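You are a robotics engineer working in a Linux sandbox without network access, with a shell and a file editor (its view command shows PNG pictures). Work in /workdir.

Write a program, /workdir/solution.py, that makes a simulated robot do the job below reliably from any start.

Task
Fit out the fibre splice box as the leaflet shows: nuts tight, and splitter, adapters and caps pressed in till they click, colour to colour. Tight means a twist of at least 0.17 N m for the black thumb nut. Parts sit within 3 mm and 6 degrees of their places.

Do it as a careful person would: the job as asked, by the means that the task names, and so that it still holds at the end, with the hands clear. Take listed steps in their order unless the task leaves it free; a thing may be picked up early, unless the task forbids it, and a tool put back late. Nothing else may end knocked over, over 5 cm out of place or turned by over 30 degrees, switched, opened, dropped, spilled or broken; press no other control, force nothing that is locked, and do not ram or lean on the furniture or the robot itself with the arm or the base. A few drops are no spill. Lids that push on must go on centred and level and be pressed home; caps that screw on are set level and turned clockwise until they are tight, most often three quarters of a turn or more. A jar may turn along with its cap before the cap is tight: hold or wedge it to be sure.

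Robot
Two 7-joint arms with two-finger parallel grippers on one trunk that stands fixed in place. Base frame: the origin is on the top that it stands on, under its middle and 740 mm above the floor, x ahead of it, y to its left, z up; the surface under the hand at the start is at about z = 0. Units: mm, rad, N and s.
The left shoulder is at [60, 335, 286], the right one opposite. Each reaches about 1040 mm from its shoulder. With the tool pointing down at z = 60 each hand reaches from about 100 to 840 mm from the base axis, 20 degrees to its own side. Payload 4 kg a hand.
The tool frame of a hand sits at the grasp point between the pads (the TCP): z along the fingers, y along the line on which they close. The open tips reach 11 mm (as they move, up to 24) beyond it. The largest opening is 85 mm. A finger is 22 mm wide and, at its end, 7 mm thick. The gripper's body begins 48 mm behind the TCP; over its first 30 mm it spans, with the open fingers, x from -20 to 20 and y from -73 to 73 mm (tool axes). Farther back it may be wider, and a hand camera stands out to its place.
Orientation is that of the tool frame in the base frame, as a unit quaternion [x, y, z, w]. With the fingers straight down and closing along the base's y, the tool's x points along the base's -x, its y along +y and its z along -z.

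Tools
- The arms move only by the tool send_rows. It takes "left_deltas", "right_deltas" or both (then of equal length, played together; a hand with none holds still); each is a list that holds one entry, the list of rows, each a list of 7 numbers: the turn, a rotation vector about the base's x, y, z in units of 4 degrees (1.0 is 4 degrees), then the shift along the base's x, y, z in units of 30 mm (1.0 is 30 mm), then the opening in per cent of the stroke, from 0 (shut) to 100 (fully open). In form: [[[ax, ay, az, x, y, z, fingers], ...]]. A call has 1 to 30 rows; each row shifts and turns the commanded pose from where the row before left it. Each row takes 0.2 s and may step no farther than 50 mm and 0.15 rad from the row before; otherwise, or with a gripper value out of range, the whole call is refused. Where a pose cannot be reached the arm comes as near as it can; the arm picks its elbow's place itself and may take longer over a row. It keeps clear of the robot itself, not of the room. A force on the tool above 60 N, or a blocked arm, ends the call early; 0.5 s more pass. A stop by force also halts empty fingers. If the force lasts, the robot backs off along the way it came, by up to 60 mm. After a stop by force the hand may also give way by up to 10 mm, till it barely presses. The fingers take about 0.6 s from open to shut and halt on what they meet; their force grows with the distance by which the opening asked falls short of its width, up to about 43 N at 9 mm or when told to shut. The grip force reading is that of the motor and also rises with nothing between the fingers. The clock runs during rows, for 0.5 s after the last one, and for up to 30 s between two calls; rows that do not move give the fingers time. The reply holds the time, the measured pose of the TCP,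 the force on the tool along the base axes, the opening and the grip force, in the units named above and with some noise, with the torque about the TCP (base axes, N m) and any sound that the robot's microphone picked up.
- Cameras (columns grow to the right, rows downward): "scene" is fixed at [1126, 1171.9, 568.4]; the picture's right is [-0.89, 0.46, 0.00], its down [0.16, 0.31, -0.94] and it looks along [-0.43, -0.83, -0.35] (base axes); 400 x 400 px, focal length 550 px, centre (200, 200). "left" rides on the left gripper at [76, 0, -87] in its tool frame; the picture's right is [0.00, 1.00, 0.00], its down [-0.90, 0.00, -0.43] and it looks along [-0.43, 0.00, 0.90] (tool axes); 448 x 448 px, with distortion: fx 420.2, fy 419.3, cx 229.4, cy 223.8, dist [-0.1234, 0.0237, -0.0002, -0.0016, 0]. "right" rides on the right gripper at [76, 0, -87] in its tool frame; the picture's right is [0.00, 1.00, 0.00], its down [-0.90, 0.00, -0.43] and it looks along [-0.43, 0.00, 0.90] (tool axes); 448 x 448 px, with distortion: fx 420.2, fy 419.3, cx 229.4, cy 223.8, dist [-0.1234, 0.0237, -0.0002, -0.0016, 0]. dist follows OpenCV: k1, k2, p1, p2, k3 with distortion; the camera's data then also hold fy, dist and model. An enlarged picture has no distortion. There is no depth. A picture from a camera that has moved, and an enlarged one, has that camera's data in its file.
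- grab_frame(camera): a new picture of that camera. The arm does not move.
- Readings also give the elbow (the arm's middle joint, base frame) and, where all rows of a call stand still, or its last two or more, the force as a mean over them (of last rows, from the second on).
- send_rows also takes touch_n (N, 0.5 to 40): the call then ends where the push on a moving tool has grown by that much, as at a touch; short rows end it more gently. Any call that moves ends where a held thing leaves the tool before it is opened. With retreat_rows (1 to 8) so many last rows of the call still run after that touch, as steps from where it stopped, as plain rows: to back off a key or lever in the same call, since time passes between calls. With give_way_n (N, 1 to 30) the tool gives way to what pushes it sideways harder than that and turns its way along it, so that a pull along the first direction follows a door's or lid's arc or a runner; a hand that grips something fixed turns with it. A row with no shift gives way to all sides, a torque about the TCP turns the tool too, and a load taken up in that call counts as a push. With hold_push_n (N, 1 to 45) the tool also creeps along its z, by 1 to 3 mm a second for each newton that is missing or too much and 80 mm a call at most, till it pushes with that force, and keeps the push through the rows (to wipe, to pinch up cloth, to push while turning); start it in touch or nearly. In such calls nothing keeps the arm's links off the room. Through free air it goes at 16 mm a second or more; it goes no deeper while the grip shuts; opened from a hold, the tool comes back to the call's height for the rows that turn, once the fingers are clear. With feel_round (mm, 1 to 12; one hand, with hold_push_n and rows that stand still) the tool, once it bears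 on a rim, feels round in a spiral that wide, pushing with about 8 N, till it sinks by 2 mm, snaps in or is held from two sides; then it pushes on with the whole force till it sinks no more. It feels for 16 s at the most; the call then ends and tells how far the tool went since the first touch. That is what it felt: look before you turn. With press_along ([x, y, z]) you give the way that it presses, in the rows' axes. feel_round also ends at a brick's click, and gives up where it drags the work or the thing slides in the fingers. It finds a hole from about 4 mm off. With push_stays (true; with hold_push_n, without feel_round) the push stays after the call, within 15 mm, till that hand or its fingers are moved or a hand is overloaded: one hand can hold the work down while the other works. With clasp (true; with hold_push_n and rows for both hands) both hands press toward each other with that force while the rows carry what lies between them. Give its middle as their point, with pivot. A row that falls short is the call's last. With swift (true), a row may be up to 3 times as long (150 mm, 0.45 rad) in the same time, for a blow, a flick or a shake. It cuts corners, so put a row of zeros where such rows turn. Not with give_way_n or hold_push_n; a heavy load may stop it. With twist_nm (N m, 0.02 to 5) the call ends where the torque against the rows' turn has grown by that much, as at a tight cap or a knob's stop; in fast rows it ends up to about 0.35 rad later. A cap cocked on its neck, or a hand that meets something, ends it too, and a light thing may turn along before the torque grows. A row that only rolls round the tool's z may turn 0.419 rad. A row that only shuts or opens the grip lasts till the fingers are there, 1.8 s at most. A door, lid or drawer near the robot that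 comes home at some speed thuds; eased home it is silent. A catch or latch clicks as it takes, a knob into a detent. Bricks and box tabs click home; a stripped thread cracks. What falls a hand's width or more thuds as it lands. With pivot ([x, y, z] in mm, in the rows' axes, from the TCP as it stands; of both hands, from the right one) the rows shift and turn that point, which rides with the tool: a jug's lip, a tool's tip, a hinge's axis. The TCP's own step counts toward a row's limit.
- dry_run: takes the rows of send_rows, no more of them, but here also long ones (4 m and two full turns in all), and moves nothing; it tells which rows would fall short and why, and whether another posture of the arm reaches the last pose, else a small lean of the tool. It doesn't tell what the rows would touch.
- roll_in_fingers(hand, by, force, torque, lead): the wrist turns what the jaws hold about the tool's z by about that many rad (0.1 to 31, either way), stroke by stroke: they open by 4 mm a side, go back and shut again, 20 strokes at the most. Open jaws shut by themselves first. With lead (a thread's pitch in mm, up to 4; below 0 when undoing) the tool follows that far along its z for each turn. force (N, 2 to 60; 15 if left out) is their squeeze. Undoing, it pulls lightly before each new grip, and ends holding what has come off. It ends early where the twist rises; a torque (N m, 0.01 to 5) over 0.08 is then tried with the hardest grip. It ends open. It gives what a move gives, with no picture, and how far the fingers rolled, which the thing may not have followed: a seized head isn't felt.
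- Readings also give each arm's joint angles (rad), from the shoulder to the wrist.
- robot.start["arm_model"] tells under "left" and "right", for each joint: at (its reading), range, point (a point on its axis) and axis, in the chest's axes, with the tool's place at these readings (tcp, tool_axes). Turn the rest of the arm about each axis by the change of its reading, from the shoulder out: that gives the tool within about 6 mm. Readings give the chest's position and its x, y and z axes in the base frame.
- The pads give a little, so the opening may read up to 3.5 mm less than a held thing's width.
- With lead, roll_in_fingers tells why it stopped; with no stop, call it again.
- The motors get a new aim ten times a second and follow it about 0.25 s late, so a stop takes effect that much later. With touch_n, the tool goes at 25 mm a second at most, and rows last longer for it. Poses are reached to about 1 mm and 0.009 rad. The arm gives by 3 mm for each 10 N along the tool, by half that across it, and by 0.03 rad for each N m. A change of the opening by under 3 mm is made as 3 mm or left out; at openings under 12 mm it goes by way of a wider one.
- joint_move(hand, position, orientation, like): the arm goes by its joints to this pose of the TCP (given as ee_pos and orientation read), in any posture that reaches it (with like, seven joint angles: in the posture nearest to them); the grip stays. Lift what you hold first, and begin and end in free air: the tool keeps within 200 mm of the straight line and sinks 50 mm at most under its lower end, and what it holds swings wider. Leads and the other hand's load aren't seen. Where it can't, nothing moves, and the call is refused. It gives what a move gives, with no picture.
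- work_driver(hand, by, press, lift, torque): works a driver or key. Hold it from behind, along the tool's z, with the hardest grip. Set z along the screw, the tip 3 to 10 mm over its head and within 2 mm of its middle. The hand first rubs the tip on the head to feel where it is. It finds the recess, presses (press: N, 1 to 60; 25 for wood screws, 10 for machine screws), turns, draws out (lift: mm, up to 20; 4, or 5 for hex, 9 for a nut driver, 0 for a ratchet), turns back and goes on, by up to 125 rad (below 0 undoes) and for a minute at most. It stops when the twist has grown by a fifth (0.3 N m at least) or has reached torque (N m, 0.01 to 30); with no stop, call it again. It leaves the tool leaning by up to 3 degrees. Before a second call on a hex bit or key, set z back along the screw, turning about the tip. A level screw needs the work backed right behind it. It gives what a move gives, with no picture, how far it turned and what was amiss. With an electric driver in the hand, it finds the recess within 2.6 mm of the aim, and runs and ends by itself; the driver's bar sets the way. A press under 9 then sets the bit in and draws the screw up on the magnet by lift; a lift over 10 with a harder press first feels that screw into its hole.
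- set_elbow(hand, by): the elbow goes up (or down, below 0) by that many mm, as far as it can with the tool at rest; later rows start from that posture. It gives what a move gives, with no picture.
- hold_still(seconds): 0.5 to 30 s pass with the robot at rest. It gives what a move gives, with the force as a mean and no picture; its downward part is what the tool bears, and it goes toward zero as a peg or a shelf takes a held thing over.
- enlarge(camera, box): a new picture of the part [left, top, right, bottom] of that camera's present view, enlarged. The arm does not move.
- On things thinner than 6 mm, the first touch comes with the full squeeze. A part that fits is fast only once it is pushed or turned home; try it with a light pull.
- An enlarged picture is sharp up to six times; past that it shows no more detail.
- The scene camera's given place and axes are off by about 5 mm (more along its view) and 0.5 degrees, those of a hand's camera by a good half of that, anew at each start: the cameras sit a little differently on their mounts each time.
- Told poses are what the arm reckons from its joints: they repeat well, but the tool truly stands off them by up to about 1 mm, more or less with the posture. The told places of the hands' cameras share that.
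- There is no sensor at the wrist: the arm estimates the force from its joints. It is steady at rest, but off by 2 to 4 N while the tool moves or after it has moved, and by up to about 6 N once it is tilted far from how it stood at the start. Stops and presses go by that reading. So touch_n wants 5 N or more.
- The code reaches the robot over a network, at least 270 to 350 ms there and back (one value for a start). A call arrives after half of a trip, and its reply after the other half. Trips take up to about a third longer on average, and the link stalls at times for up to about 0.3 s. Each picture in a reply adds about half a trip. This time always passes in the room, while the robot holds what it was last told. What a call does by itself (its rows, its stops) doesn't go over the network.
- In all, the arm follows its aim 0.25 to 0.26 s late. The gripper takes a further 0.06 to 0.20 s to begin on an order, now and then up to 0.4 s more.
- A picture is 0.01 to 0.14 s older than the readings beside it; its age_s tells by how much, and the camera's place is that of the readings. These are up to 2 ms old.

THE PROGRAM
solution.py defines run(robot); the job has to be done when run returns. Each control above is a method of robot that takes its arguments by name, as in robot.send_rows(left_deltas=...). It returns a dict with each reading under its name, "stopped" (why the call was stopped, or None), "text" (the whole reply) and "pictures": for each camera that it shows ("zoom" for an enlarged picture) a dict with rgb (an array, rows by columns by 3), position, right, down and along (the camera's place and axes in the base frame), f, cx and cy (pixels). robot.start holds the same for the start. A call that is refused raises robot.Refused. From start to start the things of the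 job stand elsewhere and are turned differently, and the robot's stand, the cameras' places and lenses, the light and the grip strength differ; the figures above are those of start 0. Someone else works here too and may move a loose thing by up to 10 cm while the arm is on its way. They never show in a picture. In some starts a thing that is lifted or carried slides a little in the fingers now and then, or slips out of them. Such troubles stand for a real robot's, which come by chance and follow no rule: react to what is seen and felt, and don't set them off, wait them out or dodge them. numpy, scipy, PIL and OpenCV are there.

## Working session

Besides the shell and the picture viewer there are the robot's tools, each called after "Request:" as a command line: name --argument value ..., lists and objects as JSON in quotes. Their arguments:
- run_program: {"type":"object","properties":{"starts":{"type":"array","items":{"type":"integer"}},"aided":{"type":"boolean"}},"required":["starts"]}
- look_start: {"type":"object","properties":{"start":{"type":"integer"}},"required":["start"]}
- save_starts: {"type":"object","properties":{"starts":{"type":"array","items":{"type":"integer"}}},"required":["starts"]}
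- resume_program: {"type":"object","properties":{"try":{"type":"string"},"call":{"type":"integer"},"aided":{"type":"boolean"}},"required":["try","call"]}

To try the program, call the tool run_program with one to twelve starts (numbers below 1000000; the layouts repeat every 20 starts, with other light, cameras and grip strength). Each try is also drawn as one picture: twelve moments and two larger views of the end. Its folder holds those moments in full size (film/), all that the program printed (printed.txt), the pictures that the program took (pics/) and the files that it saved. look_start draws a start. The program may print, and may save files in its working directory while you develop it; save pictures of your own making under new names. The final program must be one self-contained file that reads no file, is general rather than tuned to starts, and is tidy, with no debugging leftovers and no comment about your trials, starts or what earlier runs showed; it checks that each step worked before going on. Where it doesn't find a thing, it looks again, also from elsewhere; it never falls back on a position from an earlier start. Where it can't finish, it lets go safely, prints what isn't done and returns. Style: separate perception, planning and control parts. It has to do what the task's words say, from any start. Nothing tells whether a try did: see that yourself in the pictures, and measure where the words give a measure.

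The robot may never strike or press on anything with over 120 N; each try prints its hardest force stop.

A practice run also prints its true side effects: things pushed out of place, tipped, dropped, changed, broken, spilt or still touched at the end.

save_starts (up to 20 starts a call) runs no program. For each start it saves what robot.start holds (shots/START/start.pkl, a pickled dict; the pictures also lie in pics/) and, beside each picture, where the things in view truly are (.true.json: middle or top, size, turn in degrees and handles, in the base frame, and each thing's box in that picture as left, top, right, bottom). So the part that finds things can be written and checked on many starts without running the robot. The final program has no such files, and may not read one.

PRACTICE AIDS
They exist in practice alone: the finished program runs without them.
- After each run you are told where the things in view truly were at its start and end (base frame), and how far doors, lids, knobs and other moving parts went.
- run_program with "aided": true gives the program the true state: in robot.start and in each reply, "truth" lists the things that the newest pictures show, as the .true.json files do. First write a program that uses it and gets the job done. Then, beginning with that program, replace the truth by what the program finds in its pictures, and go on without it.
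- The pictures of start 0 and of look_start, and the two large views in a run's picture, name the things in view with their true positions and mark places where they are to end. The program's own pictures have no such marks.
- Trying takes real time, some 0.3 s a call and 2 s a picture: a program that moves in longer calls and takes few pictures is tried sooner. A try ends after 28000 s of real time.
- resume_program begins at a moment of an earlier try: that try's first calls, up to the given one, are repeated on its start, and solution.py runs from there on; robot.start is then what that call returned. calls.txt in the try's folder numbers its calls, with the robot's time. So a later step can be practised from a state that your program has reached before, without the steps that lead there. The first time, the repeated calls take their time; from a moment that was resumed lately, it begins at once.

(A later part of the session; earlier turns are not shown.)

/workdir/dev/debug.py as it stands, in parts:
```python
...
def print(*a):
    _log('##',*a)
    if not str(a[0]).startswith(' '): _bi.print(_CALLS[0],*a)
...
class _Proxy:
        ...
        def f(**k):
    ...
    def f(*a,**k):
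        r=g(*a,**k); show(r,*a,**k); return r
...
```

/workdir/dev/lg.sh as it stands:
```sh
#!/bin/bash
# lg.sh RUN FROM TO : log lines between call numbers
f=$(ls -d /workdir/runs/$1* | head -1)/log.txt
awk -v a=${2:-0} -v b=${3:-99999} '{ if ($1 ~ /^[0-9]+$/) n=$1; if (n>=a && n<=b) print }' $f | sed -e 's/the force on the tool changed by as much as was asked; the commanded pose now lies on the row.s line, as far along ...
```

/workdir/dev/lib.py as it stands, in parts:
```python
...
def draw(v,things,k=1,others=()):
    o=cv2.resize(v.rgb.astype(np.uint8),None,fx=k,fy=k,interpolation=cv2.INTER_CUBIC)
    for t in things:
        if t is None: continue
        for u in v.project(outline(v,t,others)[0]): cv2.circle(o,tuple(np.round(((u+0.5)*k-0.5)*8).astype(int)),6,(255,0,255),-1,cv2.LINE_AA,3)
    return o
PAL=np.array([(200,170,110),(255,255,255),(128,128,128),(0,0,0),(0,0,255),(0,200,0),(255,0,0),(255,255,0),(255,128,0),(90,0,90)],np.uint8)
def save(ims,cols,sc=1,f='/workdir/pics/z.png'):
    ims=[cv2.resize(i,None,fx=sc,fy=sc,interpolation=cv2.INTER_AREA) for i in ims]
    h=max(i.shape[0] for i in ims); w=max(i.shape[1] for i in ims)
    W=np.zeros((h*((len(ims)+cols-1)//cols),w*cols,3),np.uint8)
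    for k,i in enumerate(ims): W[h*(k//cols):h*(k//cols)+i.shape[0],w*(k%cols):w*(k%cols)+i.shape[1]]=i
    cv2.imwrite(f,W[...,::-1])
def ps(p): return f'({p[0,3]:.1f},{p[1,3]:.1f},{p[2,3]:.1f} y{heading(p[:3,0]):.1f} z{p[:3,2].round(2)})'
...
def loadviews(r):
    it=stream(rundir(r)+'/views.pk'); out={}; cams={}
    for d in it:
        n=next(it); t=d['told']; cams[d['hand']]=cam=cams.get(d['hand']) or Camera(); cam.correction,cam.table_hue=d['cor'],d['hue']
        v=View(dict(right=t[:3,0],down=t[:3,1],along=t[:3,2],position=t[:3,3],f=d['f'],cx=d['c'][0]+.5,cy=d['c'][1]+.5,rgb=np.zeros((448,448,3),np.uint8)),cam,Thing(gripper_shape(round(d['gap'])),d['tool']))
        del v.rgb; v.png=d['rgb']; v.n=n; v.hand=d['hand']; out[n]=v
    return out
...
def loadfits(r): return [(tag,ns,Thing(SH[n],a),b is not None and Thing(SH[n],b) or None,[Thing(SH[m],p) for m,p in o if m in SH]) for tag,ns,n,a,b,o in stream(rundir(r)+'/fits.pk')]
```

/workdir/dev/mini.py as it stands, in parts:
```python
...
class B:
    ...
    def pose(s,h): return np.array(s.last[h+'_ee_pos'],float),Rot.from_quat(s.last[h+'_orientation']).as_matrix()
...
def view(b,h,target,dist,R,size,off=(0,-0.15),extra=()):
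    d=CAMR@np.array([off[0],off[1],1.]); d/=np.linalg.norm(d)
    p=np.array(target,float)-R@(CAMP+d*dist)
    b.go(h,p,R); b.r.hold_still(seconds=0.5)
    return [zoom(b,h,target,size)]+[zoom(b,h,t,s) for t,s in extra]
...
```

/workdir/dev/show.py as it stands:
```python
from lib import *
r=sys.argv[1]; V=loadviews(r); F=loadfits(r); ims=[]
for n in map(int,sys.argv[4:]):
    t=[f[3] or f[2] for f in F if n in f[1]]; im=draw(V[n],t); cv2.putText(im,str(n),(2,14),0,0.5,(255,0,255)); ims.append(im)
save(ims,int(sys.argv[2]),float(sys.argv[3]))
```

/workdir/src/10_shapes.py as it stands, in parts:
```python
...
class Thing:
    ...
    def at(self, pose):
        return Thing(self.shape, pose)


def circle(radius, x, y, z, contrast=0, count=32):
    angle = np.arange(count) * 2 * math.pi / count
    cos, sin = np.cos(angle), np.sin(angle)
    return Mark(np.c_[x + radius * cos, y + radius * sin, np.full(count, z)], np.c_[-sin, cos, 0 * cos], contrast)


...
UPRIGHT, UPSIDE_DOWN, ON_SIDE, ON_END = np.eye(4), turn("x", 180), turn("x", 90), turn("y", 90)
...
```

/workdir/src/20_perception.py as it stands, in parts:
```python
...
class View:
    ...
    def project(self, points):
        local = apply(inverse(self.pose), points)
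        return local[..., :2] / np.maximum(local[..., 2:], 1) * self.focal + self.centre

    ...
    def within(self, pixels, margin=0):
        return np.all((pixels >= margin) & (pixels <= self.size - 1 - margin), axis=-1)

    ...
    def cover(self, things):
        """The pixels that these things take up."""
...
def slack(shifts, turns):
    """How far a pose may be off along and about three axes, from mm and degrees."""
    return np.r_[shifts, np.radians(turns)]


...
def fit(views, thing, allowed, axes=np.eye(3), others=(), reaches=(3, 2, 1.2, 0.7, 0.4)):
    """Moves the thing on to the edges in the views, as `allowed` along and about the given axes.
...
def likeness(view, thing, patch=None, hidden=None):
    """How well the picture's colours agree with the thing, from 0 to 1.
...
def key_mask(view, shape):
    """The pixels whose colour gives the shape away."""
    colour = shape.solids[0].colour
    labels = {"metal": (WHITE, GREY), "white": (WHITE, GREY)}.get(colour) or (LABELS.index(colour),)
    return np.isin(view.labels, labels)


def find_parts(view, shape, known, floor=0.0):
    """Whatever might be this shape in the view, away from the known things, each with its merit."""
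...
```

```bash
cd /workdir && W=260 dev/lg.sh 019_start39 62 125 | grep -v "err \|fit fit_held" | cut -c1-250
```

```text
64 123s l 19  [469.1, 480.9, 319.8] F [2.5, -1.0, 1.4] gap 85.0 0.0
67 127s r 9  [308.9, -314.0, 107.6] F [0.6, 0.1, -0.1] gap 85.0 0.0
70 129s r 4  [263.9, -260.9, 107.4] F [2.6, -0.8, -0.7] gap 85.0 0.1
   recognise [68, 71] blue cassette [ 272.8 -299.6    5.9] blue cassette (273.3,-300.1,5.4 y41.0 z[ 0.  0. -1.])
74 135s r 4  [291.6, -284.4, 70.7] F [0.6, 1.0, 0.8] gap 65.9 0.0
75 136s r 2  [285.6, -289.0, 51.2] F [0.9, -0.1, -0.5] gap 65.9 0.1
76 138s r 8 {'touch_n': 8} [278.7, -295.0, 24.2] F [0.4, 1.0, 0.8] gap 65.9 0.2
77 140s r 1  [279.1, -295.7, 24.4] F [0.3, 1.4, -0.3] gap 56.2 28.4
   held 78 [0.1 0.6 0.2] [ 0.   0.1 -0. ] moved 0.8 (273.7,-300.6,5.2 y41.0 z[ 0.  0. -1.]) [('TRUE', [272.0, -301.0, 6.0], 41.0, 0)]
79 142s r 4  [279.1, -296.1, 79.6] F [-0.3, 0.3, -2.5] gap 56.2 29.0
81 150s r 27  [596.1, -60.0, 113.7] F [0.7, 0.0, 1.4] gap 56.2 28.6
83 157s l 30  [556.5, 63.5, 163.7] F [-3.5, 0.8, -1.8] gap 85.0 0.1
84 158s l 4  [561.8, 36.3, 153.7] F [-0.8, 0.1, -0.8] gap 85.0 0.1
   held 85 [ 0.2 -0.1  0.2] [ 0.1 -0.  -0. ] moved 0.5 (589.4,-40.9,110.1 y-76.4 z[-0.34  0.93  0.17]) [('TRUE', [589.0, -41.0, 108.0], -75.0, 100)]
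     fit hand_over 86 [ 0.4 -1.7  0.8] [-0.1  0.1  0.2] support 0.50 like 0.96
87 161s l 3  [574.9, -7.6, 147.8] F [-2.3, 1.3, -0.6] gap 66.3 0.2
88 163s l 8 {'touch_n': 8} [585.0, -32.6, 142.7] F [-2.5, 1.1, -1.8] gap 66.3 0.1
89 165s l 1  [585.4, -32.2, 142.8] F [-2.7, 0.4, -0.7] gap 56.2 28.9
90 166s r 1  [596.8, -59.5, 113.5] F [0.8, 0.5, 1.5] gap 70.6 0.0
91 168s r 5  [622.9, -133.5, 127.6] F [2.1, 2.3, 1.2] gap 70.6 0.1
   held 92 [-2.7  0.8  0.3] [-0.  -0.2 -0.1] moved 3.1 (589.6,-43.3,113.5 y-75.9 z[-0.33  0.93  0.17]) [('TRUE', [589.0, -41.0, 108.0], -75.0, 100)]
94 174s r 19  [470.1, -480.1, 320.0] F [0.7, 1.7, -1.9] gap 70.6 0.1
96 182s l 30  [452.5, -24.3, 189.7] F [0.3, -0.4, -0.4] gap 56.2 28.4
97 187s l 19  [384.3, -20.4, 124.2] F [0.4, -1.6, 1.0] gap 56.2 28.0
   held 98 [ 0.4  0.  -0.5] [ 0.1 -0.  -0.1] moved 0.8 (364.9,-39.5,108.1 y45.2 z[-0.  0.  1.]) [('TRUE', [362.0, -43.0, 108.0], 45.0, 180)]
     fit measure_box 99 [-0.1  0.3  0. ] [-0.  -0.   0.1] support 0.99 
100 189s l 3  [384.5, -20.8, 95.3] F [-0.2, -1.5, 1.2] gap 56.2 28.7
101 191s l 23 {'touch_n': 8} [385.1, -22.8, 87.2] F [1.3, -1.2, 1.8] gap 56.2 28.6 stopped in row 6: TOUCH
102 192s l 17 {'touch_n': 12.0} [385.5, -21.7, 87.4] F [2.1, -1.0, 1.8] gap 56.2 28.1 stopped in row 3: TOUCH
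103 194s l 2  [385.4, -21.8, 95.0] F [0.5, -1.3, 0.0] gap 56.2 28.5
104 196s l 22 {'touch_n': 8} [385.4, -22.3, 87.2] F [2.0, -0.7, 1.3] gap 56.2 28.5 stopped in row 6: TOUCH
105 197s l 17 {'touch_n': 12.0} [385.4, -22.1, 87.2] F [2.0, -0.8, 1.5] gap 56.2 28.6 stopped in row 3: TOUCH
106 198s l 2  [386.3, -22.0, 95.2] F [0.6, -1.6, 1.3] gap 56.2 29.0
107 200s l 23 {'touch_n': 8} [386.5, -22.1, 87.1] F [-0.1, -1.3, 1.6] gap 56.2 28.5 stopped in row 7: TOUCH
108 202s l 19 {'touch_n': 12.0} [386.3, -22.0, 87.1] F [1.2, -0.9, 1.7] gap 56.2 28.8 stopped in row 3: TOUCH
109 203s l 2  [384.1, -22.2, 95.5] F [0.9, -0.8, 0.6] gap 56.2 28.1
110 205s l 23 {'touch_n': 8} [385.1, -22.4, 87.3] F [0.0, -1.5, 2.8] gap 56.2 29.0 stopped in row 6: TOUCH
111 206s l 17 {'touch_n': 12.0} [385.1, -22.0, 87.3] F [0.8, -1.3, 2.6] gap 56.2 28.5 stopped in row 3: TOUCH
112 208s l 2  [385.8, -21.1, 94.5] F [0.9, -0.8, -0.3] gap 56.2 28.7
113 210s l 22 {'touch_n': 8} [385.8, -21.3, 87.3] F [0.5, -0.8, 2.1] gap 56.2 28.3 stopped in row 6: TOUCH
114 211s l 17 {'touch_n': 12.0} [385.6, -22.3, 87.0] F [1.8, -0.6, 2.2] gap 56.2 28.5 stopped in row 3: TOUCH
115 212s l 2  [385.5, -22.8, 95.5] F [1.4, -1.4, 0.5] gap 56.2 27.9
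116 214s l 23 {'touch_n': 8} [386.1, -23.4, 87.0] F [1.5, -1.5, 1.0] gap 56.2 28.4 stopped in row 7: TOUCH
117 216s l 19 {'touch_n': 12.0} [385.7, -22.4, 87.0] F [1.7, -1.9, 1.6] gap 56.2 28.8 stopped in row 4: TOUCH
118 217s l 3  [384.8, -22.0, 125.0] F [1.3, -3.2, 0.3] gap 56.2 28.6
120 219s l 3  [384.8, -22.1, 125.1] F [1.2, -3.3, 0.3] gap 56.2 28.8
   held 121 [-0.5 -0.  -0.1] [ 0.1  0.2 -0.1] moved 0.9 (365.6,-40.8,109.1 y45.1 z[0.   0.01 1.  ]) [('TRUE', [363.0, -44.0, 109.0], 45.0, 180)]
     fit measure_box 122 [-0.1 -0.2  0.1] [-0. -0. -0.] support 0.97 
123 221s l 3  [385.6, -22.4, 94.9] F [1.1, -1.5, 1.2] gap 56.2 28.3
124 224s l 22 {'touch_n': 8} [385.0, -22.8, 87.2] F [0.4, -1.3, 0.8] gap 56.2 28.5 stopped in row 7: TOUCH
125 225s l 19 {'touch_n': 12.0} [385.2, -23.1, 87.2] F [1.8, -1.8, 1.4] gap 56.2 28.5 stopped in row 3: TOUCH
```

```bash
cd /workdir && grep "recognise" runs/019_start22/log.txt | head -5 | cut -c1-170; cd dev; cat > a.py <<'E'
from lib import *
ims=[]
for r,ns in (('019_start39',[68,71]),):
    V=loadviews(r); F=loadfits(r)
    tag,_,a,b,known=[f for f in F if f[1]==ns][0]; views=[V[n] for n in ns]
    for v in views:
        for m,t in find_parts(v,a.shape,known):
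            t2,sup=fit(views, t, slack((10, 10, 0.7), (0.3, 0.3, 20)), others=known, reaches=(2, 1.2, 0.7, 0.4, 0.25))
            print(v.n,round(m,2),ps(t.pose),'->',ps(t2.pose),round(sup,2),[round(likeness(view, t2, key_mask(view, a.shape) & (view.cover(known) == 0)),2) for view in views])
    ims+=[draw(v,[b]) for v in views]+[PAL[v.labels] for v in views]
save(ims,4,0.8)
E
python3 a.py
```

```text
   recognise [68, 71] blue cassette [ 268.4 -299.5    5.9] blue cassette (264.7,-302.1,5.8 y43.0 z[-0. -0.  1.])
   recognise [103, 106] orange cassette [ 180.  -245.6    6. ] orange cassette (180.0,-244.5,6.0 y45.4 z[-0. -0.  1.])
   recognise [130, 133] green cassette [ 339.  -368.3    6. ] green cassette (338.5,-367.5,5.4 y47.9 z[ 0.  0. -1.])
   recognise [237, 240] green cassette [510. 280.   6.] green cassette (514.8,277.4,6.0 y150.1 z[ 0. -0. -1.])
   recognise [259, 262] green cassette [510. 280.   6.] green cassette (510.4,279.6,5.4 y150.0 z[-0. -0. -1.])
68 0.66 (272.6,-300.3,6.0 y41.0 z[0. 0. 1.]) -> (272.8,-300.6,5.9 y41.1 z[0. 0. 1.]) 0.54 [0.8, 0.8]
68 0.65 (273.2,-300.1,5.5 y41.1 z[ 0. -0. -1.]) -> (273.3,-300.1,5.4 y41.0 z[ 0.  0. -1.]) 0.77 [0.81, 0.8]
68 0.5 (298.1,-278.4,5.8 y40.9 z[-0. -0.  1.]) -> (298.1,-278.5,5.7 y41.0 z[-0. -0.  1.]) 0.31 [0.62, 0.63]
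68 0.58 (292.1,-283.5,5.4 y41.1 z[ 0.  0. -1.]) -> (292.2,-283.7,5.5 y41.0 z[ 0.  0. -1.]) 0.71 [0.65, 0.66]
68 0.48 (247.9,-321.8,5.9 y40.7 z[0. 0. 1.]) -> (248.1,-322.1,5.6 y41.1 z[-0. -0.  1.]) 0.25 [0.55, 0.54]
68 0.53 (251.7,-318.8,5.5 y41.2 z[-0. -0. -1.]) -> (251.7,-318.9,5.3 y41.0 z[ 0.  0. -1.]) 0.57 [0.54, 0.54]
71 0.66 (273.0,-300.7,6.0 y41.0 z[0. 0. 1.]) -> (272.8,-300.6,5.9 y41.1 z[0. 0. 1.]) 0.55 [0.8, 0.8]
71 0.67 (273.4,-300.2,5.4 y41.0 z[-0.  0. -1.]) -> (273.3,-300.1,5.4 y41.0 z[ 0.  0. -1.]) 0.77 [0.81, 0.8]
71 0.45 (303.1,-274.6,5.9 y41.0 z[-0. -0.  1.]) -> (302.7,-274.5,5.7 y41.0 z[-0. -0.  1.]) 0.32 [0.61, 0.61]
71 0.59 (292.2,-283.9,5.3 y41.0 z[ 0.  0. -1.]) -> (292.2,-283.7,5.5 y41.0 z[ 0.  0. -1.]) 0.72 [0.65, 0.66]
71 0.49 (248.3,-322.3,5.9 y41.1 z[0. 0. 1.]) -> (248.1,-322.1,5.7 y41.1 z[-0. -0.  1.]) 0.25 [0.54, 0.54]
71 0.54 (253.3,-317.7,5.4 y41.0 z[-0. -0. -1.]) -> (253.2,-317.6,5.3 y41.0 z[ 0.  0. -1.]) 0.58 [0.56, 0.55]
```

View /workdir/pics/z.png

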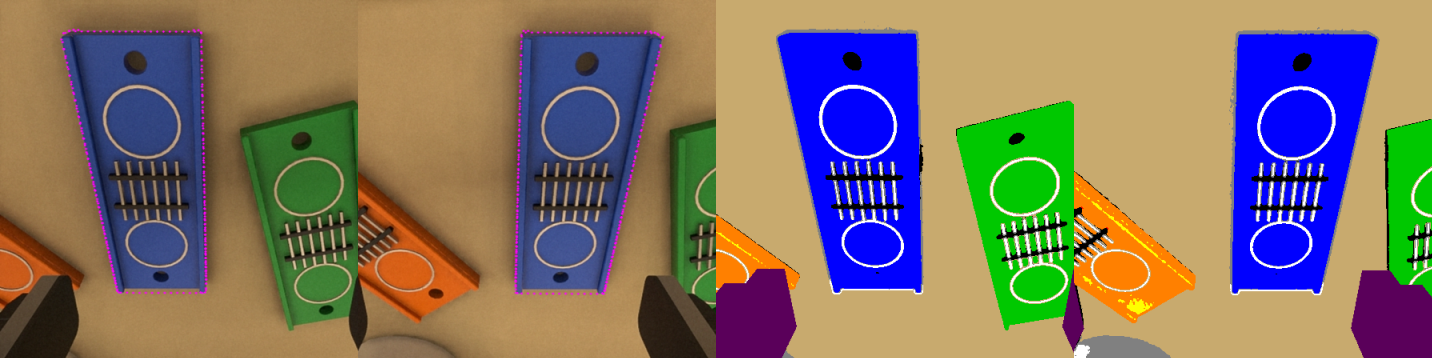

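```bash
cd /workdir/dev; cat > a.py <<'E'
from lib import *
ims=[]
for r,ns in (('019_start39',[68,71]),):
    V=loadviews(r); F=loadfits(r)
    tag,_,a,b,known=[f for f in F if f[1]==ns][0]; views=[V[n] for n in ns]
    t=b.at(b.pose@UPSIDE_DOWN); t,s=fit(views, t, slack((10, 10, 0.7), (0.3, 0.3, 20)), others=known, reaches=(2, 1.2, 0.7, 0.4, 0.25))
    ims+=[draw(v,[t],3)[:900,150:950] if i==0 else draw(v,[t],3)[:900,450:1250] for i,v in enumerate(views)]
save(ims,2,0.8)
E
python3 a.py
```

```text
(no output)
```

View /workdir/pics/z.png

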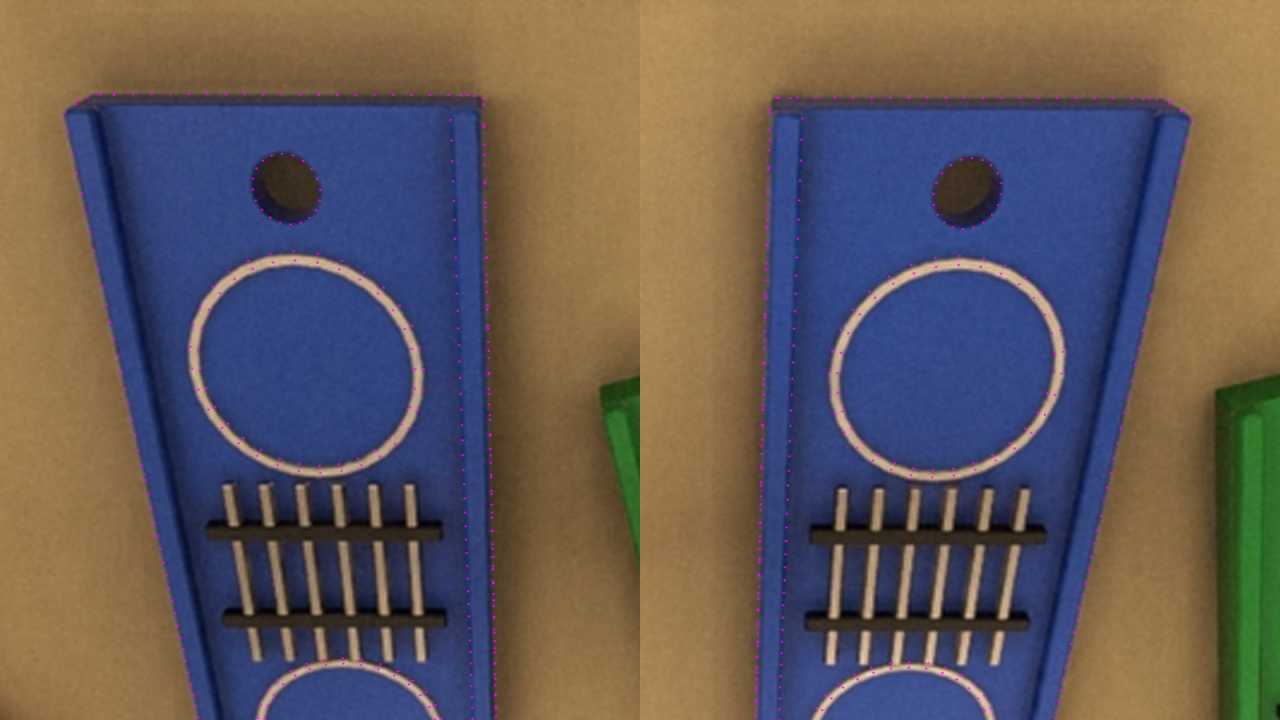

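```bash
cd /workdir && W=200 dev/lg.sh 019_start39 222 260 | grep -v "err \|fit fit_held" | cut -c1-200 | head -50
```

```text
225 356s l 4  [491.2, 219.1, 72.2] F [1.8, 0.3, 1.1] gap 69.8 0.1
226 358s l 2  [490.9, 219.5, 49.0] F [1.1, -1.2, 1.6] gap 69.8 0.1
227 360s l 8 {'touch_n': 8} [490.9, 219.0, 22.2] F [0.5, -0.5, 2.0] gap 69.8 0.2
228 362s l 1  [491.1, 219.0, 22.5] F [1.6, -0.9, 1.0] gap 56.2 29.0
   held 229 [ 0.1  0.5 -0.5] [-0.   0.  -0.1] moved 0.7 (491.4,219.0,5.7 y30.0 z[ 0.  0. -1.]) [('TRUE', [491.0, 220.0, 6.0], -150.0, 180)]
230 364s l 4  [491.4, 219.4, 77.8] F [2.4, -0.2, 0.6] gap 56.2 28.5
232 366s l 3  [490.1, 220.0, 78.2] F [1.0, -0.4, 1.0] gap 56.2 28.4
233 367s l 3  [489.4, 220.2, 42.4] F [1.5, -1.0, 0.6] gap 56.2 28.7
234 370s l 11 {'touch_n': 6} [490.4, 219.9, 22.5] F [0.7, -0.8, 0.9] gap 56.2 29.5 stopped in row 11: TOUCH
235 371s l 1  [490.4, 219.9, 22.4] F [1.4, -1.2, 0.5] gap 67.9 0.1
237 373s l 4  [489.9, 219.4, 77.8] F [2.1, -0.6, 0.6] gap 67.9 0.0
240 376s l 4  [508.2, 189.9, 106.5] F [1.5, -0.7, 0.7] gap 85.0 0.0
243 378s l 4  [472.1, 250.0, 106.7] F [1.2, -0.3, 0.4] gap 85.0 0.1
   recognise [241, 244] blue cassette [490. 220.   6.] blue cassette (490.7,219.8,5.2 y30.0 z[ 0.  0. -1.])
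247 382s l 4  [490.6, 219.3, 71.7] F [1.6, -0.6, 1.7] gap 69.8 0.0
248 383s l 2  [490.9, 220.2, 50.2] F [1.3, -0.7, 0.7] gap 69.8 0.0
249 386s l 8 {'touch_n': 8} [490.3, 220.1, 22.2] F [0.7, -1.3, 0.7] gap 69.8 0.0
250 387s l 1  [490.4, 220.0, 22.3] F [1.0, -1.3, 0.9] gap 56.2 28.4
   held 251 [-0.2  0.  -0.2] [-0. -0. -0.] moved 0.3 (490.6,219.7,5.4 y30.0 z[ 0.  0. -1.]) [('TRUE', [490.0, 221.0, 6.0], -150.0, 180)]
252 389s l 4  [490.4, 219.7, 77.2] F [0.9, -0.7, 0.4] gap 56.2 28.7
254 391s l 3  [490.0, 220.6, 77.9] F [1.7, -0.3, 1.0] gap 56.2 28.2
255 393s l 3  [490.1, 220.3, 42.7] F [1.9, -0.1, 1.4] gap 56.2 28.4
256 396s l 11 {'touch_n': 6} [491.0, 220.0, 22.2] F [1.5, -0.6, 1.9] gap 56.2 29.1 stopped in row 11: TOUCH
257 397s l 1  [491.0, 220.0, 22.0] F [1.2, -0.6, 1.4] gap 67.9 0.0
259 399s l 4  [490.8, 220.3, 77.7] F [1.9, 0.0, 0.3] gap 67.9 0.1
## Trying again: the blue cassette could not be turned the right way.
```

```bash
cd /workdir && W=220 dev/lg.sh 019_start36 346 362 | grep -v "err \|fit fit_held" ; echo; W=220 dev/lg.sh 019_start37 262 322 | grep -v "err \|fit fit_held" | cut -c1-200 | head -48
```

```text
346 874s l 4  [655.6, 239.3, 77.1] F [0.1, 0.9, 0.3] gap 33.5 0.1
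347 875s l 2  [654.7, 239.9, 55.1] F [0.3, -1.2, 0.0] gap 33.5 0.0
348 877s l 8 {'touch_n': 8} [654.8, 240.3, 26.5] F [-1.1, -0.4, 0.9] gap 33.5 0.2
349 879s l 1  [654.8, 240.3, 26.7] F [-0.7, -0.6, 2.0] gap 19.9 36.4
   held 350 [-0.3 -0.   0.2] [-0.2  0.1 -1.3] moved 1.1 (654.9,240.1,6.0 y104.9 z[-0.97 -0.26  0.  ]) []
351 881s l 4  [654.8, 239.5, 81.7] F [-0.2, 0.7, -0.6] gap 19.9 37.0
353 886s l 18  [490.4, 294.0, 124.9] F [-1.3, -2.7, 1.1] gap 19.9 36.7
355 893s r 27  [490.1, 217.6, 171.7] F [-0.9, 3.1, -1.3] gap 85.0 0.0
   held 356 [ 0.4 -0.6 -0.4] [0.1 0.6 1.9] moved 1.8 (491.2,280.0,110.1 y179.1 z[-0.03 -0.71  0.71]) []
## Trying again: the splitter has slid in the fingers.
358 901s r 27  [470.0, -480.3, 319.8] F [1.0, 2.9, -1.0] gap 85.0 0.0
360 905s l 13  [500.6, 338.2, 65.0] F [-2.7, -2.6, 0.6] gap 19.9 36.8
361 906s l 3  [502.0, 333.9, 58.5] F [-1.5, -2.8, 1.3] gap 19.9 36.8 stops so far: 1, the hardest at 61 N stopped in row 3: the force on the tool passed its limit at 61 N (the readings are from after the stop); the comma
## Trying again: the left arm stopped in row 3: the force on the tool passed its limit at 61 N (the readings are from after the stop); the commanded pose is now the measured one.

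263 740s l 10  [563.2, 260.8, 112.6] F [1.3, 0.8, 0.1] gap 85.1 0.2
266 743s l 4  [626.0, 293.1, 112.1] F [-0.2, -1.2, 0.5] gap 85.1 0.0
   recognise [264, 267] splitter [594.8 277.2   7. ] splitter (594.0,277.7,6.5 y118.0 z[ 0.88  0.47 -0.  ])
270 746s l 4  [593.5, 277.7, 76.3] F [0.9, -0.8, -0.9] gap 34.4 0.1
271 748s l 2  [593.9, 278.2, 54.9] F [1.8, -0.3, 0.3] gap 34.4 0.1
272 750s l 8 {'touch_n': 8} [594.2, 277.7, 26.4] F [1.4, -0.7, 0.0] gap 34.4 0.0
273 752s l 1  [594.3, 277.7, 26.7] F [1.2, -0.6, -0.1] gap 0.0 30.6
274 753s l 1  [594.3, 277.7, 26.7] F [1.2, -0.7, -0.2] gap 34.0 0.1
## Trying again: the splitter did not come between the fingers.
276 755s l 5  [594.0, 277.5, 125.6] F [1.5, -0.2, -1.0] gap 34.0 0.1
278 758s l 6  [588.7, 275.3, 270.2] F [1.1, 0.7, -0.7] gap 85.1 0.0
281 761s l 10  [588.9, 275.5, 270.4] F [2.3, -0.4, -1.2] gap 85.1 0.2
   stock [279, 282] 1 [('splitter', [509.0, 306.0, 7.0])]
285 766s l 8  [542.9, 314.9, 111.4] F [1.4, 0.1, 0.2] gap 85.1 0.1
288 768s l 4  [476.0, 297.2, 112.1] F [1.9, 0.3, 0.2] gap 85.1 0.0
   recognise [286, 289] splitter [509.4 305.9   7. ] splitter (509.6,305.3,6.6 y103.7 z[ 0.97  0.24 -0.  ])
292 772s l 4  [509.8, 305.3, 76.0] F [-0.2, -0.3, -0.3] gap 34.0 0.1
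293 773s l 2  [509.5, 305.3, 54.4] F [0.9, -0.9, 0.3] gap 34.0 0.1
294 775s l 8 {'touch_n': 8} [509.4, 305.2, 26.2] F [1.3, 0.8, -0.2] gap 34.0 0.1
295 777s l 1  [509.4, 305.3, 26.8] F [0.7, -1.6, 0.5] gap 20.0 37.6
   held 296 [-0.5 -0.3  0.2] [0.  0.7 1. ] moved 1.2 (509.8,305.8,6.4 y102.7 z[0.98 0.22 0.  ]) []
297 779s l 4  [509.1, 305.2, 81.8] F [0.8, 0.0, -0.9] gap 20.0 37.8
299 784s l 30  [526.6, 300.7, 98.5] F [2.2, 0.2, 0.1] gap 0.0 30.8 stopped in row 16: the held thing left the tool; the commanded pose is now the measured one
## Trying again: the splitter left the fingers.
301 786s l 3  [526.3, 309.1, 124.0] F [1.1, -1.0, -0.5] gap 0.0 30.1
303 790s l 15  [419.6, 121.0, 339.6] F [1.7, -0.5, -0.6] gap 85.1 0.1
306 794s l 11  [520.1, 0.0, 339.5] F [1.1, -0.4, -0.3] gap 85.1 0.0
309 798s l 11  [559.6, 399.6, 339.6] F [0.3, -0.3, -0.1] gap 85.1 0.0
312 800s l 5  [469.6, 479.4, 319.4] F [1.5, -0.9, -1.1] gap 85.1 0.1
314 804s r 11  [419.2, -120.4, 339.2] F [0.6, 0.5, -2.1] gap 85.1 0.1
317 808s r 11  [520.1, 0.8, 339.2] F [-0.8, 0.7, -1.5] gap 85.1 0.0
320 812s r 11  [559.8, -400.6, 339.4] F [0.4, 2.2, -3.8] gap 85.1 0.0
   stock [304, 307, 310, 315, 318, 321] 10 [('green cap', [476.0, 230.0, 8.0]), ('grommet', [580.0, 370.0, 13.0]), ('yellow cap', [644.0, 31.0, 8.0]), ('blue adapter', [395.0, 283.0, 12.0]), ('red cap
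## Trying again: the splitter was not found.
```

```bash
cd /workdir/dev; python3 show.py 019_start37 4 0.8 304 307 310 356 359 362 365 368 2>&1 | tail -1; python3 - <<'E'
from lib import *
V=loadviews('019_start37'); ns=[n for n in V if n>300]; print(ns)
ims=[]
for n in ns:
    v=V[n]; u=v.project(np.array([526,300,0.]))
    if v.within(u,20) and len(ims)<6:
        im=v.rgb.astype(np.uint8).copy(); cv2.putText(im,str(n),(2,14),0,0.5,(255,0,255)); cv2.circle(im,tuple(u.astype(int)),3,(255,0,255)); ims.append(im)
save(ims,3,1)
E
```

```text
KeyError: 356
[304, 307, 310, 315, 318, 321, 326, 329, 332, 335, 338, 343, 346, 349, 352, 355, 360, 363, 366, 371, 374, 377, 382, 385, 388, 391, 394, 399, 402, 405, 408, 411, 416, 419, 422, 427, 430, 433]
```

View /workdir/pics/z.png

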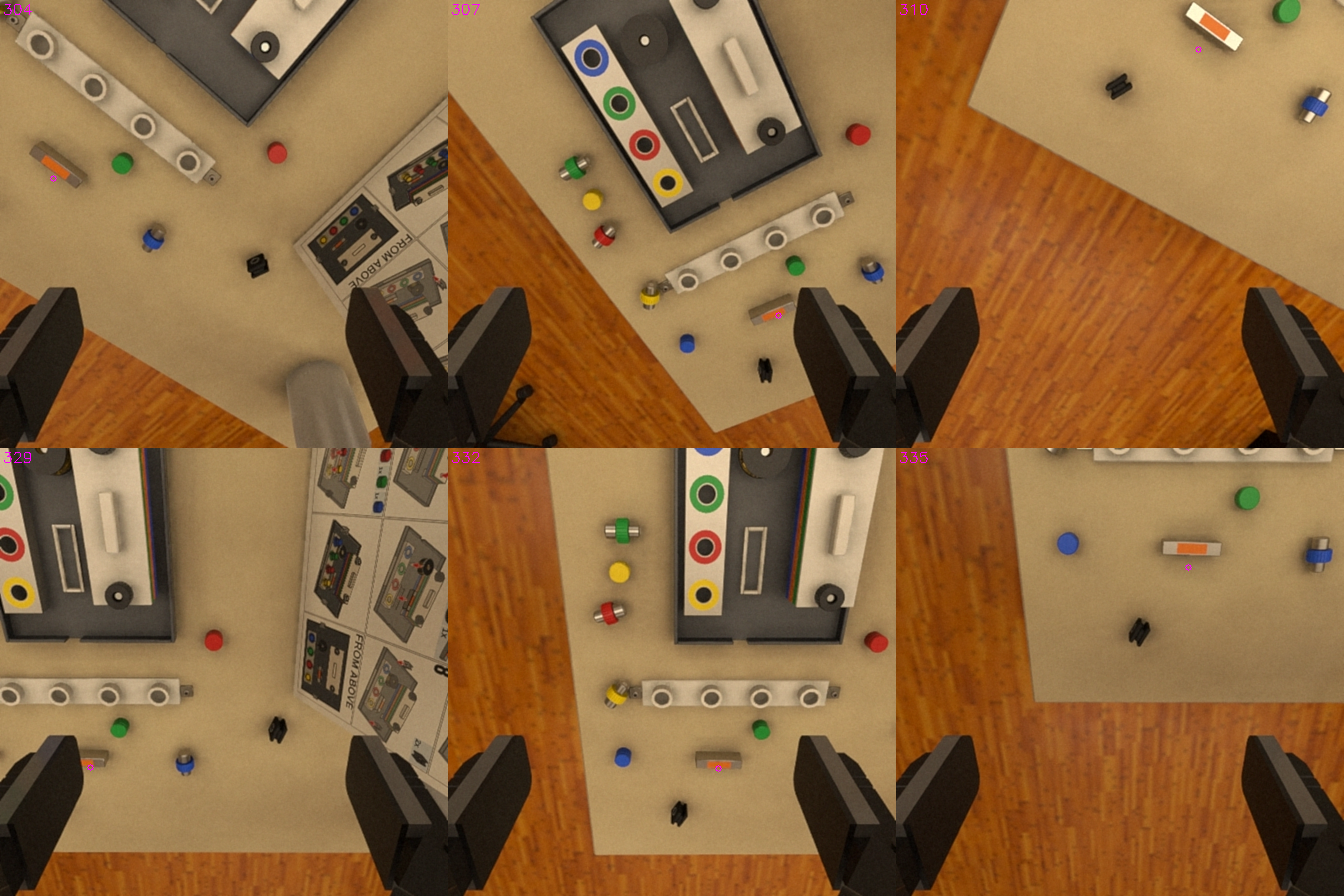

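```bash
cd /workdir && f(){ W=170 dev/lg.sh $1 $2 $3 | grep -v "err \|fit fit_held" | sed -e 's/ {.touch_n.: / T/' -e 's/ gap / g/' | cut -c1-150; }; echo == 23; f 019_start23 435 461 | awk 'NR<48'
```

```text
== 23
436 1022s l 27  [470.6, 479.1, 320.6] F [-1.1, 1.0, -0.6] g38.0 0.0
438 1028s r 23  [554.8, -43.7, 126.1] F [0.6, 1.7, -3.1] g13.7 33.5
   held 439 [0.1 0.3 0.2] [ 0.  -0.1  1.4] moved 0.4 (553.5,-44.5,93.7 y118.4 z[-0. -0.  1.]) [('TRUE', [554.0, -44.0, 94.0], -150.0, 0)]
     fit measure_box 440 [-0.4  0.1 -0.1] [-0.  0. -0.] support 0.91 
441 1031s r 3  [554.2, -43.9, 80.9] F [-0.2, 0.0, -0.4] g13.7 33.4
442 1033s r 11 T8} [554.9, -43.5, 71.6] F [0.0, -0.3, 0.7] g13.7 33.8 stopped in row 9: TOUCH
443 1036s r 7 T12.0} [555.0, -43.5, 68.6] F [-3.0, -2.3, 10.6] g13.7 33.8
444 1037s r 4  [554.1, -43.3, 124.7] F [-0.5, 1.2, -1.3] g13.7 33.3
446 1039s r 3  [554.1, -43.3, 124.5] F [-0.5, 1.2, -1.0] g13.7 34.5
   held 447 [0.2 0.  0. ] [-0.1  0.2  1.5] moved 0.3 (553.0,-44.0,92.1 y118.4 z[-0. -0.  1.]) [('TRUE', [554.0, -44.0, 93.0], -149.0, 1)]
     fit measure_box 448 [ 0.2 -0.1 -0.1] [-0.  0.  0.] support 0.88 
449 1042s r 3  [555.0, -43.1, 80.9] F [1.9, 1.1, -1.9] g13.7 33.2
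450 1044s r 11 T8} [555.0, -43.5, 71.6] F [1.1, 2.0, -1.0] g13.7 33.7 stopped in row 8: TOUCH
451 1046s r 7 T12.0} [555.3, -43.0, 68.6] F [-2.4, 0.4, 9.1] g13.7 34.2
452 1048s r 4  [554.8, -43.3, 125.3] F [-0.3, 0.9, -2.5] g13.7 33.8
454 1050s r 3  [554.9, -43.5, 125.2] F [-0.4, 0.4, -2.7] g13.7 34.2
   held 455 [-0.6 -0.   0.1] [ 0.1 -0.7  1.5] moved 0.9 (553.2,-44.6,92.7 y118.4 z[0.01 0.01 1.  ]) [('TRUE', [554.0, -44.0, 94.0], -147.0, 1)]
     fit measure_box 456 [-0.2 -0.1 -0.1] [-0.  0. -0.] support 0.88 
457 1052s r 3  [555.2, -43.7, 79.9] F [1.5, 1.7, -0.3] g13.7 34.3
458 1055s r 11 T8} [554.9, -43.1, 73.7] F [1.5, -0.6, 0.2] g13.7 33.8 stopped in row 7: TOUCH
459 1057s r 8 T12.0} [554.8, -43.3, 68.8] F [-1.0, -2.0, 9.3] g13.7 33.7
460 1059s r 4  [554.5, -43.3, 125.9] F [1.9, 0.6, -2.1] g13.7 34.0
## Trying again: the green adapter does not go in.
```

```bash
cd /workdir && f(){ W=170 dev/lg.sh $1 $2 $3 | grep -v "err \|fit fit_held" | sed -e 's/ {.touch_n.: / T/' -e 's/ gap / g/' | cut -c1-150; }; echo == 27; f 019_start27 325 348 | awk 'NR<34'; echo; f 019_start27 545 580 | tail -32
```

```text
== 27
325 870s l 20  [484.4, 17.5, 125.7] F [0.6, 0.7, -2.2] g60.1 28.7
   held 326 [ 0.2  0.1 -0.1] [ 0.   0.3 -0.1] moved 0.4 (484.4,17.9,108.1 y84.9 z[-0.01 -0.    1.  ]) []
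     fit measure_box 327 [ 0.1 -0.1 -0. ] [ 0. -0.  0.] support 0.91 
328 873s l 5  [484.4, 17.5, 42.5] F [0.1, 1.3, -1.9] g60.1 29.0
329 875s l 9 T8} [483.5, 17.7, 36.5] F [-1.6, 2.0, -0.7] g60.1 28.7 stopped in row 6: TOUCH
330 876s l 2  [483.2, 18.7, 34.5] F [-1.0, 3.4, 3.7] g60.1 28.5
331 877s l 2  [483.3, 18.7, 33.6] F [-2.3, 3.0, 9.3] g60.1 28.9
332 879s l 2  [483.4, 18.7, 33.3] F [-2.0, 2.3, 13.9] g60.1 28.4
333 880s l 2  [483.5, 18.9, 33.1] F [-1.5, 2.9, 18.9] g60.1 29.0
334 881s l 2  [483.5, 18.5, 32.5] F [-2.3, 2.8, 23.0] g60.1 29.1
335 883s l 2  [483.4, 18.5, 32.0] F [-1.0, 3.0, 27.9] g60.1 29.4
336 884s l 2  [483.4, 18.5, 31.8] F [-1.7, 2.1, 34.4] g60.1 28.9
337 885s l 2  [483.4, 18.5, 31.7] F [-2.4, 1.7, 41.1] g60.1 28.6
338 886s l 2  [483.4, 18.5, 31.6] F [-3.0, 2.8, 47.8] g60.1 29.4
339 888s l 1  [483.4, 18.5, 31.7] F [-2.7, 3.1, 50.9] g60.1 28.7
340 889s l 4  [483.5, 18.0, 32.4] F [-1.2, 3.1, -1.3] g60.1 28.3
341 891s l 5  [483.3, 17.9, 125.2] F [-2.3, 1.9, -3.0] g60.1 28.3
343 893s l 3  [483.3, 17.9, 124.9] F [-2.3, 1.9, -2.9] g60.1 28.6
   held 344 [-1.8  0.6  0.2] [0.  1.3 0.2] moved 2.7 (481.3,17.8,107.0 y84.8 z[-0.02  0.    1.  ]) []
## Trying again: the splitter has slid in the fingers.
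346 898s l 13  [550.4, 280.2, 83.1] F [0.3, 0.5, -2.0] g60.1 28.5
347 899s l 3  [549.9, 279.7, 47.8] F [-1.6, 0.3, -1.3] g21.7 2.8 stopped in row 3: the held thing left the tool; the commanded pose is now the measure
## Trying again: the splitter left the fingers.

548 1219s r 7  [530.9, -50.4, 126.9] F [0.5, 2.5, 0.3] g13.6 28.7
   held 549 [1.2 0.3 0.1] [ 0.  -0.7  1.4] moved 1.5 (531.3,-50.4,95.1 y-156.8 z[0.01 0.   1.  ]) [('TRUE', [530.0, -51.0, 92.0], -65.0, 1)]
     fit measure_box 550 [ 0.7 -0.3 -0.4] [-0.  -0.  -0.2] support 0.87 
551 1222s r 3  [529.3, -50.8, 80.8] F [0.0, 1.3, -0.9] g13.6 28.9
552 1224s r 12 T8} [529.4, -50.6, 74.0] F [0.8, 0.6, -0.5] g13.6 28.8 stopped in row 7: TOUCH
553 1226s r 9 T12.0} [529.4, -50.4, 71.5] F [1.6, 1.1, -0.1] g13.6 29.0 stopped in row 8: TOUCH
554 1228s r 2  [528.4, -50.8, 79.5] F [1.4, 0.5, 1.1] g13.6 28.8
555 1230s r 11 T8} [528.8, -50.8, 74.0] F [1.4, 1.7, 1.2] g13.6 29.0 stopped in row 6: TOUCH
556 1232s r 9 T12.0} [530.2, -50.1, 71.3] F [3.3, 2.6, 0.9] g13.6 28.9 stopped in row 8: TOUCH
557 1234s r 2  [530.0, -51.3, 79.2] F [0.8, 1.1, 0.4] g13.6 28.4
558 1236s r 11 T8} [529.5, -50.5, 72.3] F [2.3, 1.8, -0.1] g13.6 29.5 stopped in row 7: TOUCH
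559 1238s r 8 T12.0} [530.5, -50.2, 71.5] F [1.2, 0.9, -0.1] g13.6 28.7 stopped in row 8: TOUCH
560 1240s r 2  [529.1, -50.0, 79.3] F [1.7, 1.7, 0.3] g13.6 28.9
561 1242s r 11 T8} [529.3, -50.2, 74.0] F [2.8, 2.6, 0.9] g13.6 28.6 stopped in row 6: TOUCH
562 1245s r 9 T12.0} [529.2, -50.3, 71.3] F [2.7, 2.0, 0.7] g13.6 29.0 stopped in row 9: TOUCH
563 1246s r 2  [530.7, -48.3, 79.2] F [0.8, 1.7, 0.4] g13.6 28.9
564 1248s r 11 T8} [530.4, -49.7, 73.5] F [1.4, 2.7, 0.0] g13.6 28.5 stopped in row 7: TOUCH
565 1251s r 9 T12.0} [530.2, -50.0, 71.1] F [1.3, 2.3, -0.3] g13.6 28.9 stopped in row 9: TOUCH
566 1252s r 2  [532.1, -50.7, 79.5] F [0.5, 1.3, -2.9] g13.6 28.7
567 1254s r 11 T8} [530.8, -50.0, 73.7] F [1.9, 1.4, -1.7] g13.6 29.1 stopped in row 7: TOUCH
568 1257s r 9 T12.0} [530.0, -50.7, 70.9] F [1.7, 1.9, -1.6] g13.6 29.0 stopped in row 9: TOUCH
569 1259s r 4  [530.1, -51.0, 125.6] F [-0.1, 2.2, -0.7] g13.6 28.9
571 1261s r 3  [530.3, -49.8, 125.1] F [0.3, 2.3, -0.5] g13.6 28.8
   held 572 [-0.6 -0.3  0.2] [0.2 0.3 1.3] moved 0.8 (530.6,-49.6,93.1 y-157.0 z[-0.01 -0.01  1.  ]) [('TRUE', [530.0, -50.0, 91.0], -64.0, 1)]
     fit measure_box 573 [-0.1  0.2 -0.2] [-0. -0. -0.] support 0.86 
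574 1263s r 3  [530.3, -49.7, 79.6] F [1.6, 0.9, -0.7] g13.6 29.3
575 1266s r 11 T8} [530.5, -50.0, 73.8] F [2.1, 1.2, -0.5] g13.6 29.1 stopped in row 7: TOUCH
576 1268s r 9 T12.0} [530.4, -49.7, 71.1] F [2.3, 1.2, -0.3] g13.6 28.6 stopped in row 9: TOUCH
577 1270s r 2  [531.3, -49.2, 79.9] F [0.8, 1.6, -0.2] g13.6 29.2
578 1272s r 11 T8} [530.3, -49.8, 73.9] F [2.3, 1.9, 0.8] g13.6 29.0 stopped in row 7: TOUCH
579 1274s r 9 T12.0} [530.5, -50.1, 71.3] F [2.5, 2.2, 1.2] g13.6 29.0 stopped in row 8: TOUCH
580 1276s r 2  [531.3, -50.5, 80.0] F [0.9, 1.7, 0.7] g13.6 28.4
```

```bash
cd /workdir && grep -n "splitter\|held 3[0-9][0-9]\|held 28\|held 4[0-3]" runs/019_start27/log.txt | grep -v "stock.*18 \[" | cut -c1-190 | head -30; f(){ W=170 dev/lg.sh $1 $2 $3 | grep -v "err \|fit fit_held" | sed -e 's/ {.touch_n.: / T/' -e 's/ gap / g/' | cut -c1-150; }; f 019_start27 300 324 | tail -22
```

```text
322:   recognise [273, 276] splitter [ 635.4 -130.1    7. ] splitter (636.6,-130.9,6.4 y79.9 z[ 0.98 -0.18 -0.  ])
331:     fit fit_held 283 [-0.2 -0.3 -0.3] [0.7 0.  0.1] support 0.71 
332:   held 283 [-0.3 -0.1  0.3] [0.2 0.6 0.8] moved 0.9 (636.4,-131.2,6.0 y79.1 z[ 0.98 -0.19 -0.  ]) []
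334:## Trying again: the splitter left the fingers.
341:   stock [289, 292] 1 [('splitter', [635.0, -132.0, 7.0])]
346:   recognise [296, 299] splitter [ 634.6 -131.9    6.9] splitter (635.5,-131.8,6.1 y80.8 z[ 0.99 -0.16 -0.  ])
355:     fit fit_held 306 [-0.2 -0.3 -0.3] [-0.3  0.1  0.2] support 0.70 
356:   held 306 [-0.3  0.4  0.3] [ 0.  -0.3  0.7] moved 1.0 (635.8,-132.2,5.8 y80.1 z[ 0.99 -0.17 -0.  ]) []
364:     fit fit_held 313 [-0.1 -0.2  0.3] [-0.   0.4  1.3] support 0.67 
365:   held 313 [ 0.6  0.6 -0.4] [ 0.   1.3 -0.6] moved 1.3 (428.6,-238.6,110.4 y-178.7 z[-0.01  0.71  0.71]) []
377:     fit fit_held 320 [-0.1  0.  -0.1] [-1.9 -0.2 -0.2] support 0.96 
378:   held 320 [-0.9 -0.1  0.1] [ 0.1 -1.9  0.2] moved 2.0 (426.9,-240.1,109.9 y-179.1 z[-0.01  0.74  0.67]) []
384:     fit fit_held 326 [ 0.2 -0.1  0.1] [-0.  -0.3  0.1] support 0.95 
385:   held 326 [ 0.2  0.1 -0.1] [ 0.   0.3 -0.1] moved 0.4 (484.4,17.9,108.1 y84.9 z[-0.01 -0.    1.  ]) []
417:     fit fit_held 344 [ 0.2 -0.2 -0.2] [-0.1 -1.3 -0.2] support 0.64 
418:   held 344 [-1.8  0.6  0.2] [0.  1.3 0.2] moved 2.7 (481.3,17.8,107.0 y84.8 z[-0.02  0.    1.  ]) []
419:## Trying again: the splitter has slid in the fingers.
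423:## Trying again: the splitter left the fingers.
430:   stock [352, 355] 1 [('splitter', [549.0, 247.0, 7.0])]
435:   recognise [359, 362] splitter [549.2 246.7   6.9] splitter (549.9,247.7,6.3 y1.6 z[ 0.03 -1.    0.  ])
444:     fit fit_held 369 [-0.1  0.1 -0.1] [ 0.2 -0.1  0.3] support 0.54 
445:   held 369 [-0.6 -0.6  0.1] [0.2 0.1 0.6] moved 1.2 (549.3,248.2,6.3 y1.0 z[ 0.02 -1.   -0.  ]) []
452:     fit fit_held 375 [-0.2 -0.  -0.1] [-0.2 -0.5  0.3] support 0.78 
453:   held 375 [-0.2 -0.   0.1] [-0.2  0.6 -0.8] moved 0.6 (550.0,280.1,110.6 y1.2 z[ 0.02 -0.7   0.71]) []
465:     fit fit_held 382 [-0.1  0.3  0.2] [ 0.1  0.  -0.1] support 0.72 
466:   held 382 [0.1 0.6 0.1] [ 0.  -0.1  0.1] moved 0.6 (550.2,281.6,111.3 y0.9 z[ 0.02 -0.68  0.73]) []
471:     fit fit_held 387 [-0.4 -0.1 -0.1] [0.1 0.1 0.2] support 0.76 
472:   held 387 [0.1 0.2 0.1] [ 0.1 -0.1 -0.2] moved 0.3 (483.7,18.7,106.8 y85.0 z[ 0. -0.  1.]) []
504:##   DONE splitter 983
520:     fit fit_held 420 [ 0.1  0.1 -0. ] [ 1.6  0.7 -0.1] support 0.66 
302 817s r 4  [636.0, -132.3, 76.0] F [-0.6, 2.6, 0.2] g33.5 0.0
303 818s r 2  [636.0, -131.9, 54.5] F [2.1, 1.0, 0.3] g33.5 0.1
304 821s r 8 T8} [636.4, -132.1, 26.4] F [1.9, 2.6, 0.3] g33.5 0.0
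305 822s r 1  [636.4, -132.0, 26.7] F [1.8, 2.8, 0.5] g20.1 28.7
   held 306 [-0.3  0.4  0.3] [ 0.  -0.3  0.7] moved 1.0 (635.8,-132.2,5.8 y80.1 z[ 0.99 -0.17 -0.  ]) []
307 824s r 4  [635.7, -131.9, 81.4] F [1.5, 1.6, -2.1] g20.1 29.3
309 832s r 30  [477.3, -224.9, 114.5] F [1.5, 2.2, -4.3] g20.1 28.8
310 835s r 11  [429.1, -253.3, 124.8] F [2.3, 3.9, -4.2] g20.1 28.7
312 842s l 27  [429.3, -177.0, 172.3] F [-1.5, -0.2, -0.8] g85.2 0.1
   held 313 [ 0.6  0.6 -0.4] [ 0.   1.3 -0.6] moved 1.3 (428.6,-238.6,110.4 y-178.7 z[-0.01  0.71  0.71]) []
     fit hand_over 314 [-0.  -0.9 -0.8] [-0.7 -0.8 -0.2] support 0.75 like 0.37
315 845s l 3  [426.6, -206.3, 140.9] F [-0.3, 1.4, -0.8] g70.4 0.1
316 848s l 8 T8} [427.1, -227.1, 122.2] F [0.7, -0.3, -2.8] g70.4 0.1
317 850s l 1  [427.3, -226.9, 122.0] F [1.3, 0.4, -2.1] g60.1 28.3
318 851s r 1  [429.1, -253.2, 124.7] F [2.3, 3.9, -4.1] g34.1 0.0
319 853s r 5  [429.1, -310.2, 180.9] F [2.5, 4.8, -6.3] g34.1 0.1
   held 320 [-0.9 -0.1  0.1] [ 0.1 -1.9  0.2] moved 2.0 (426.9,-240.1,109.9 y-179.1 z[-0.01  0.74  0.67]) []
322 862s r 30  [462.4, -450.4, 297.9] F [0.3, 1.4, -2.1] g34.1 0.0
323 864s r 8  [469.3, -478.6, 321.8] F [-0.2, 1.4, -0.6] g34.1 0.0
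```

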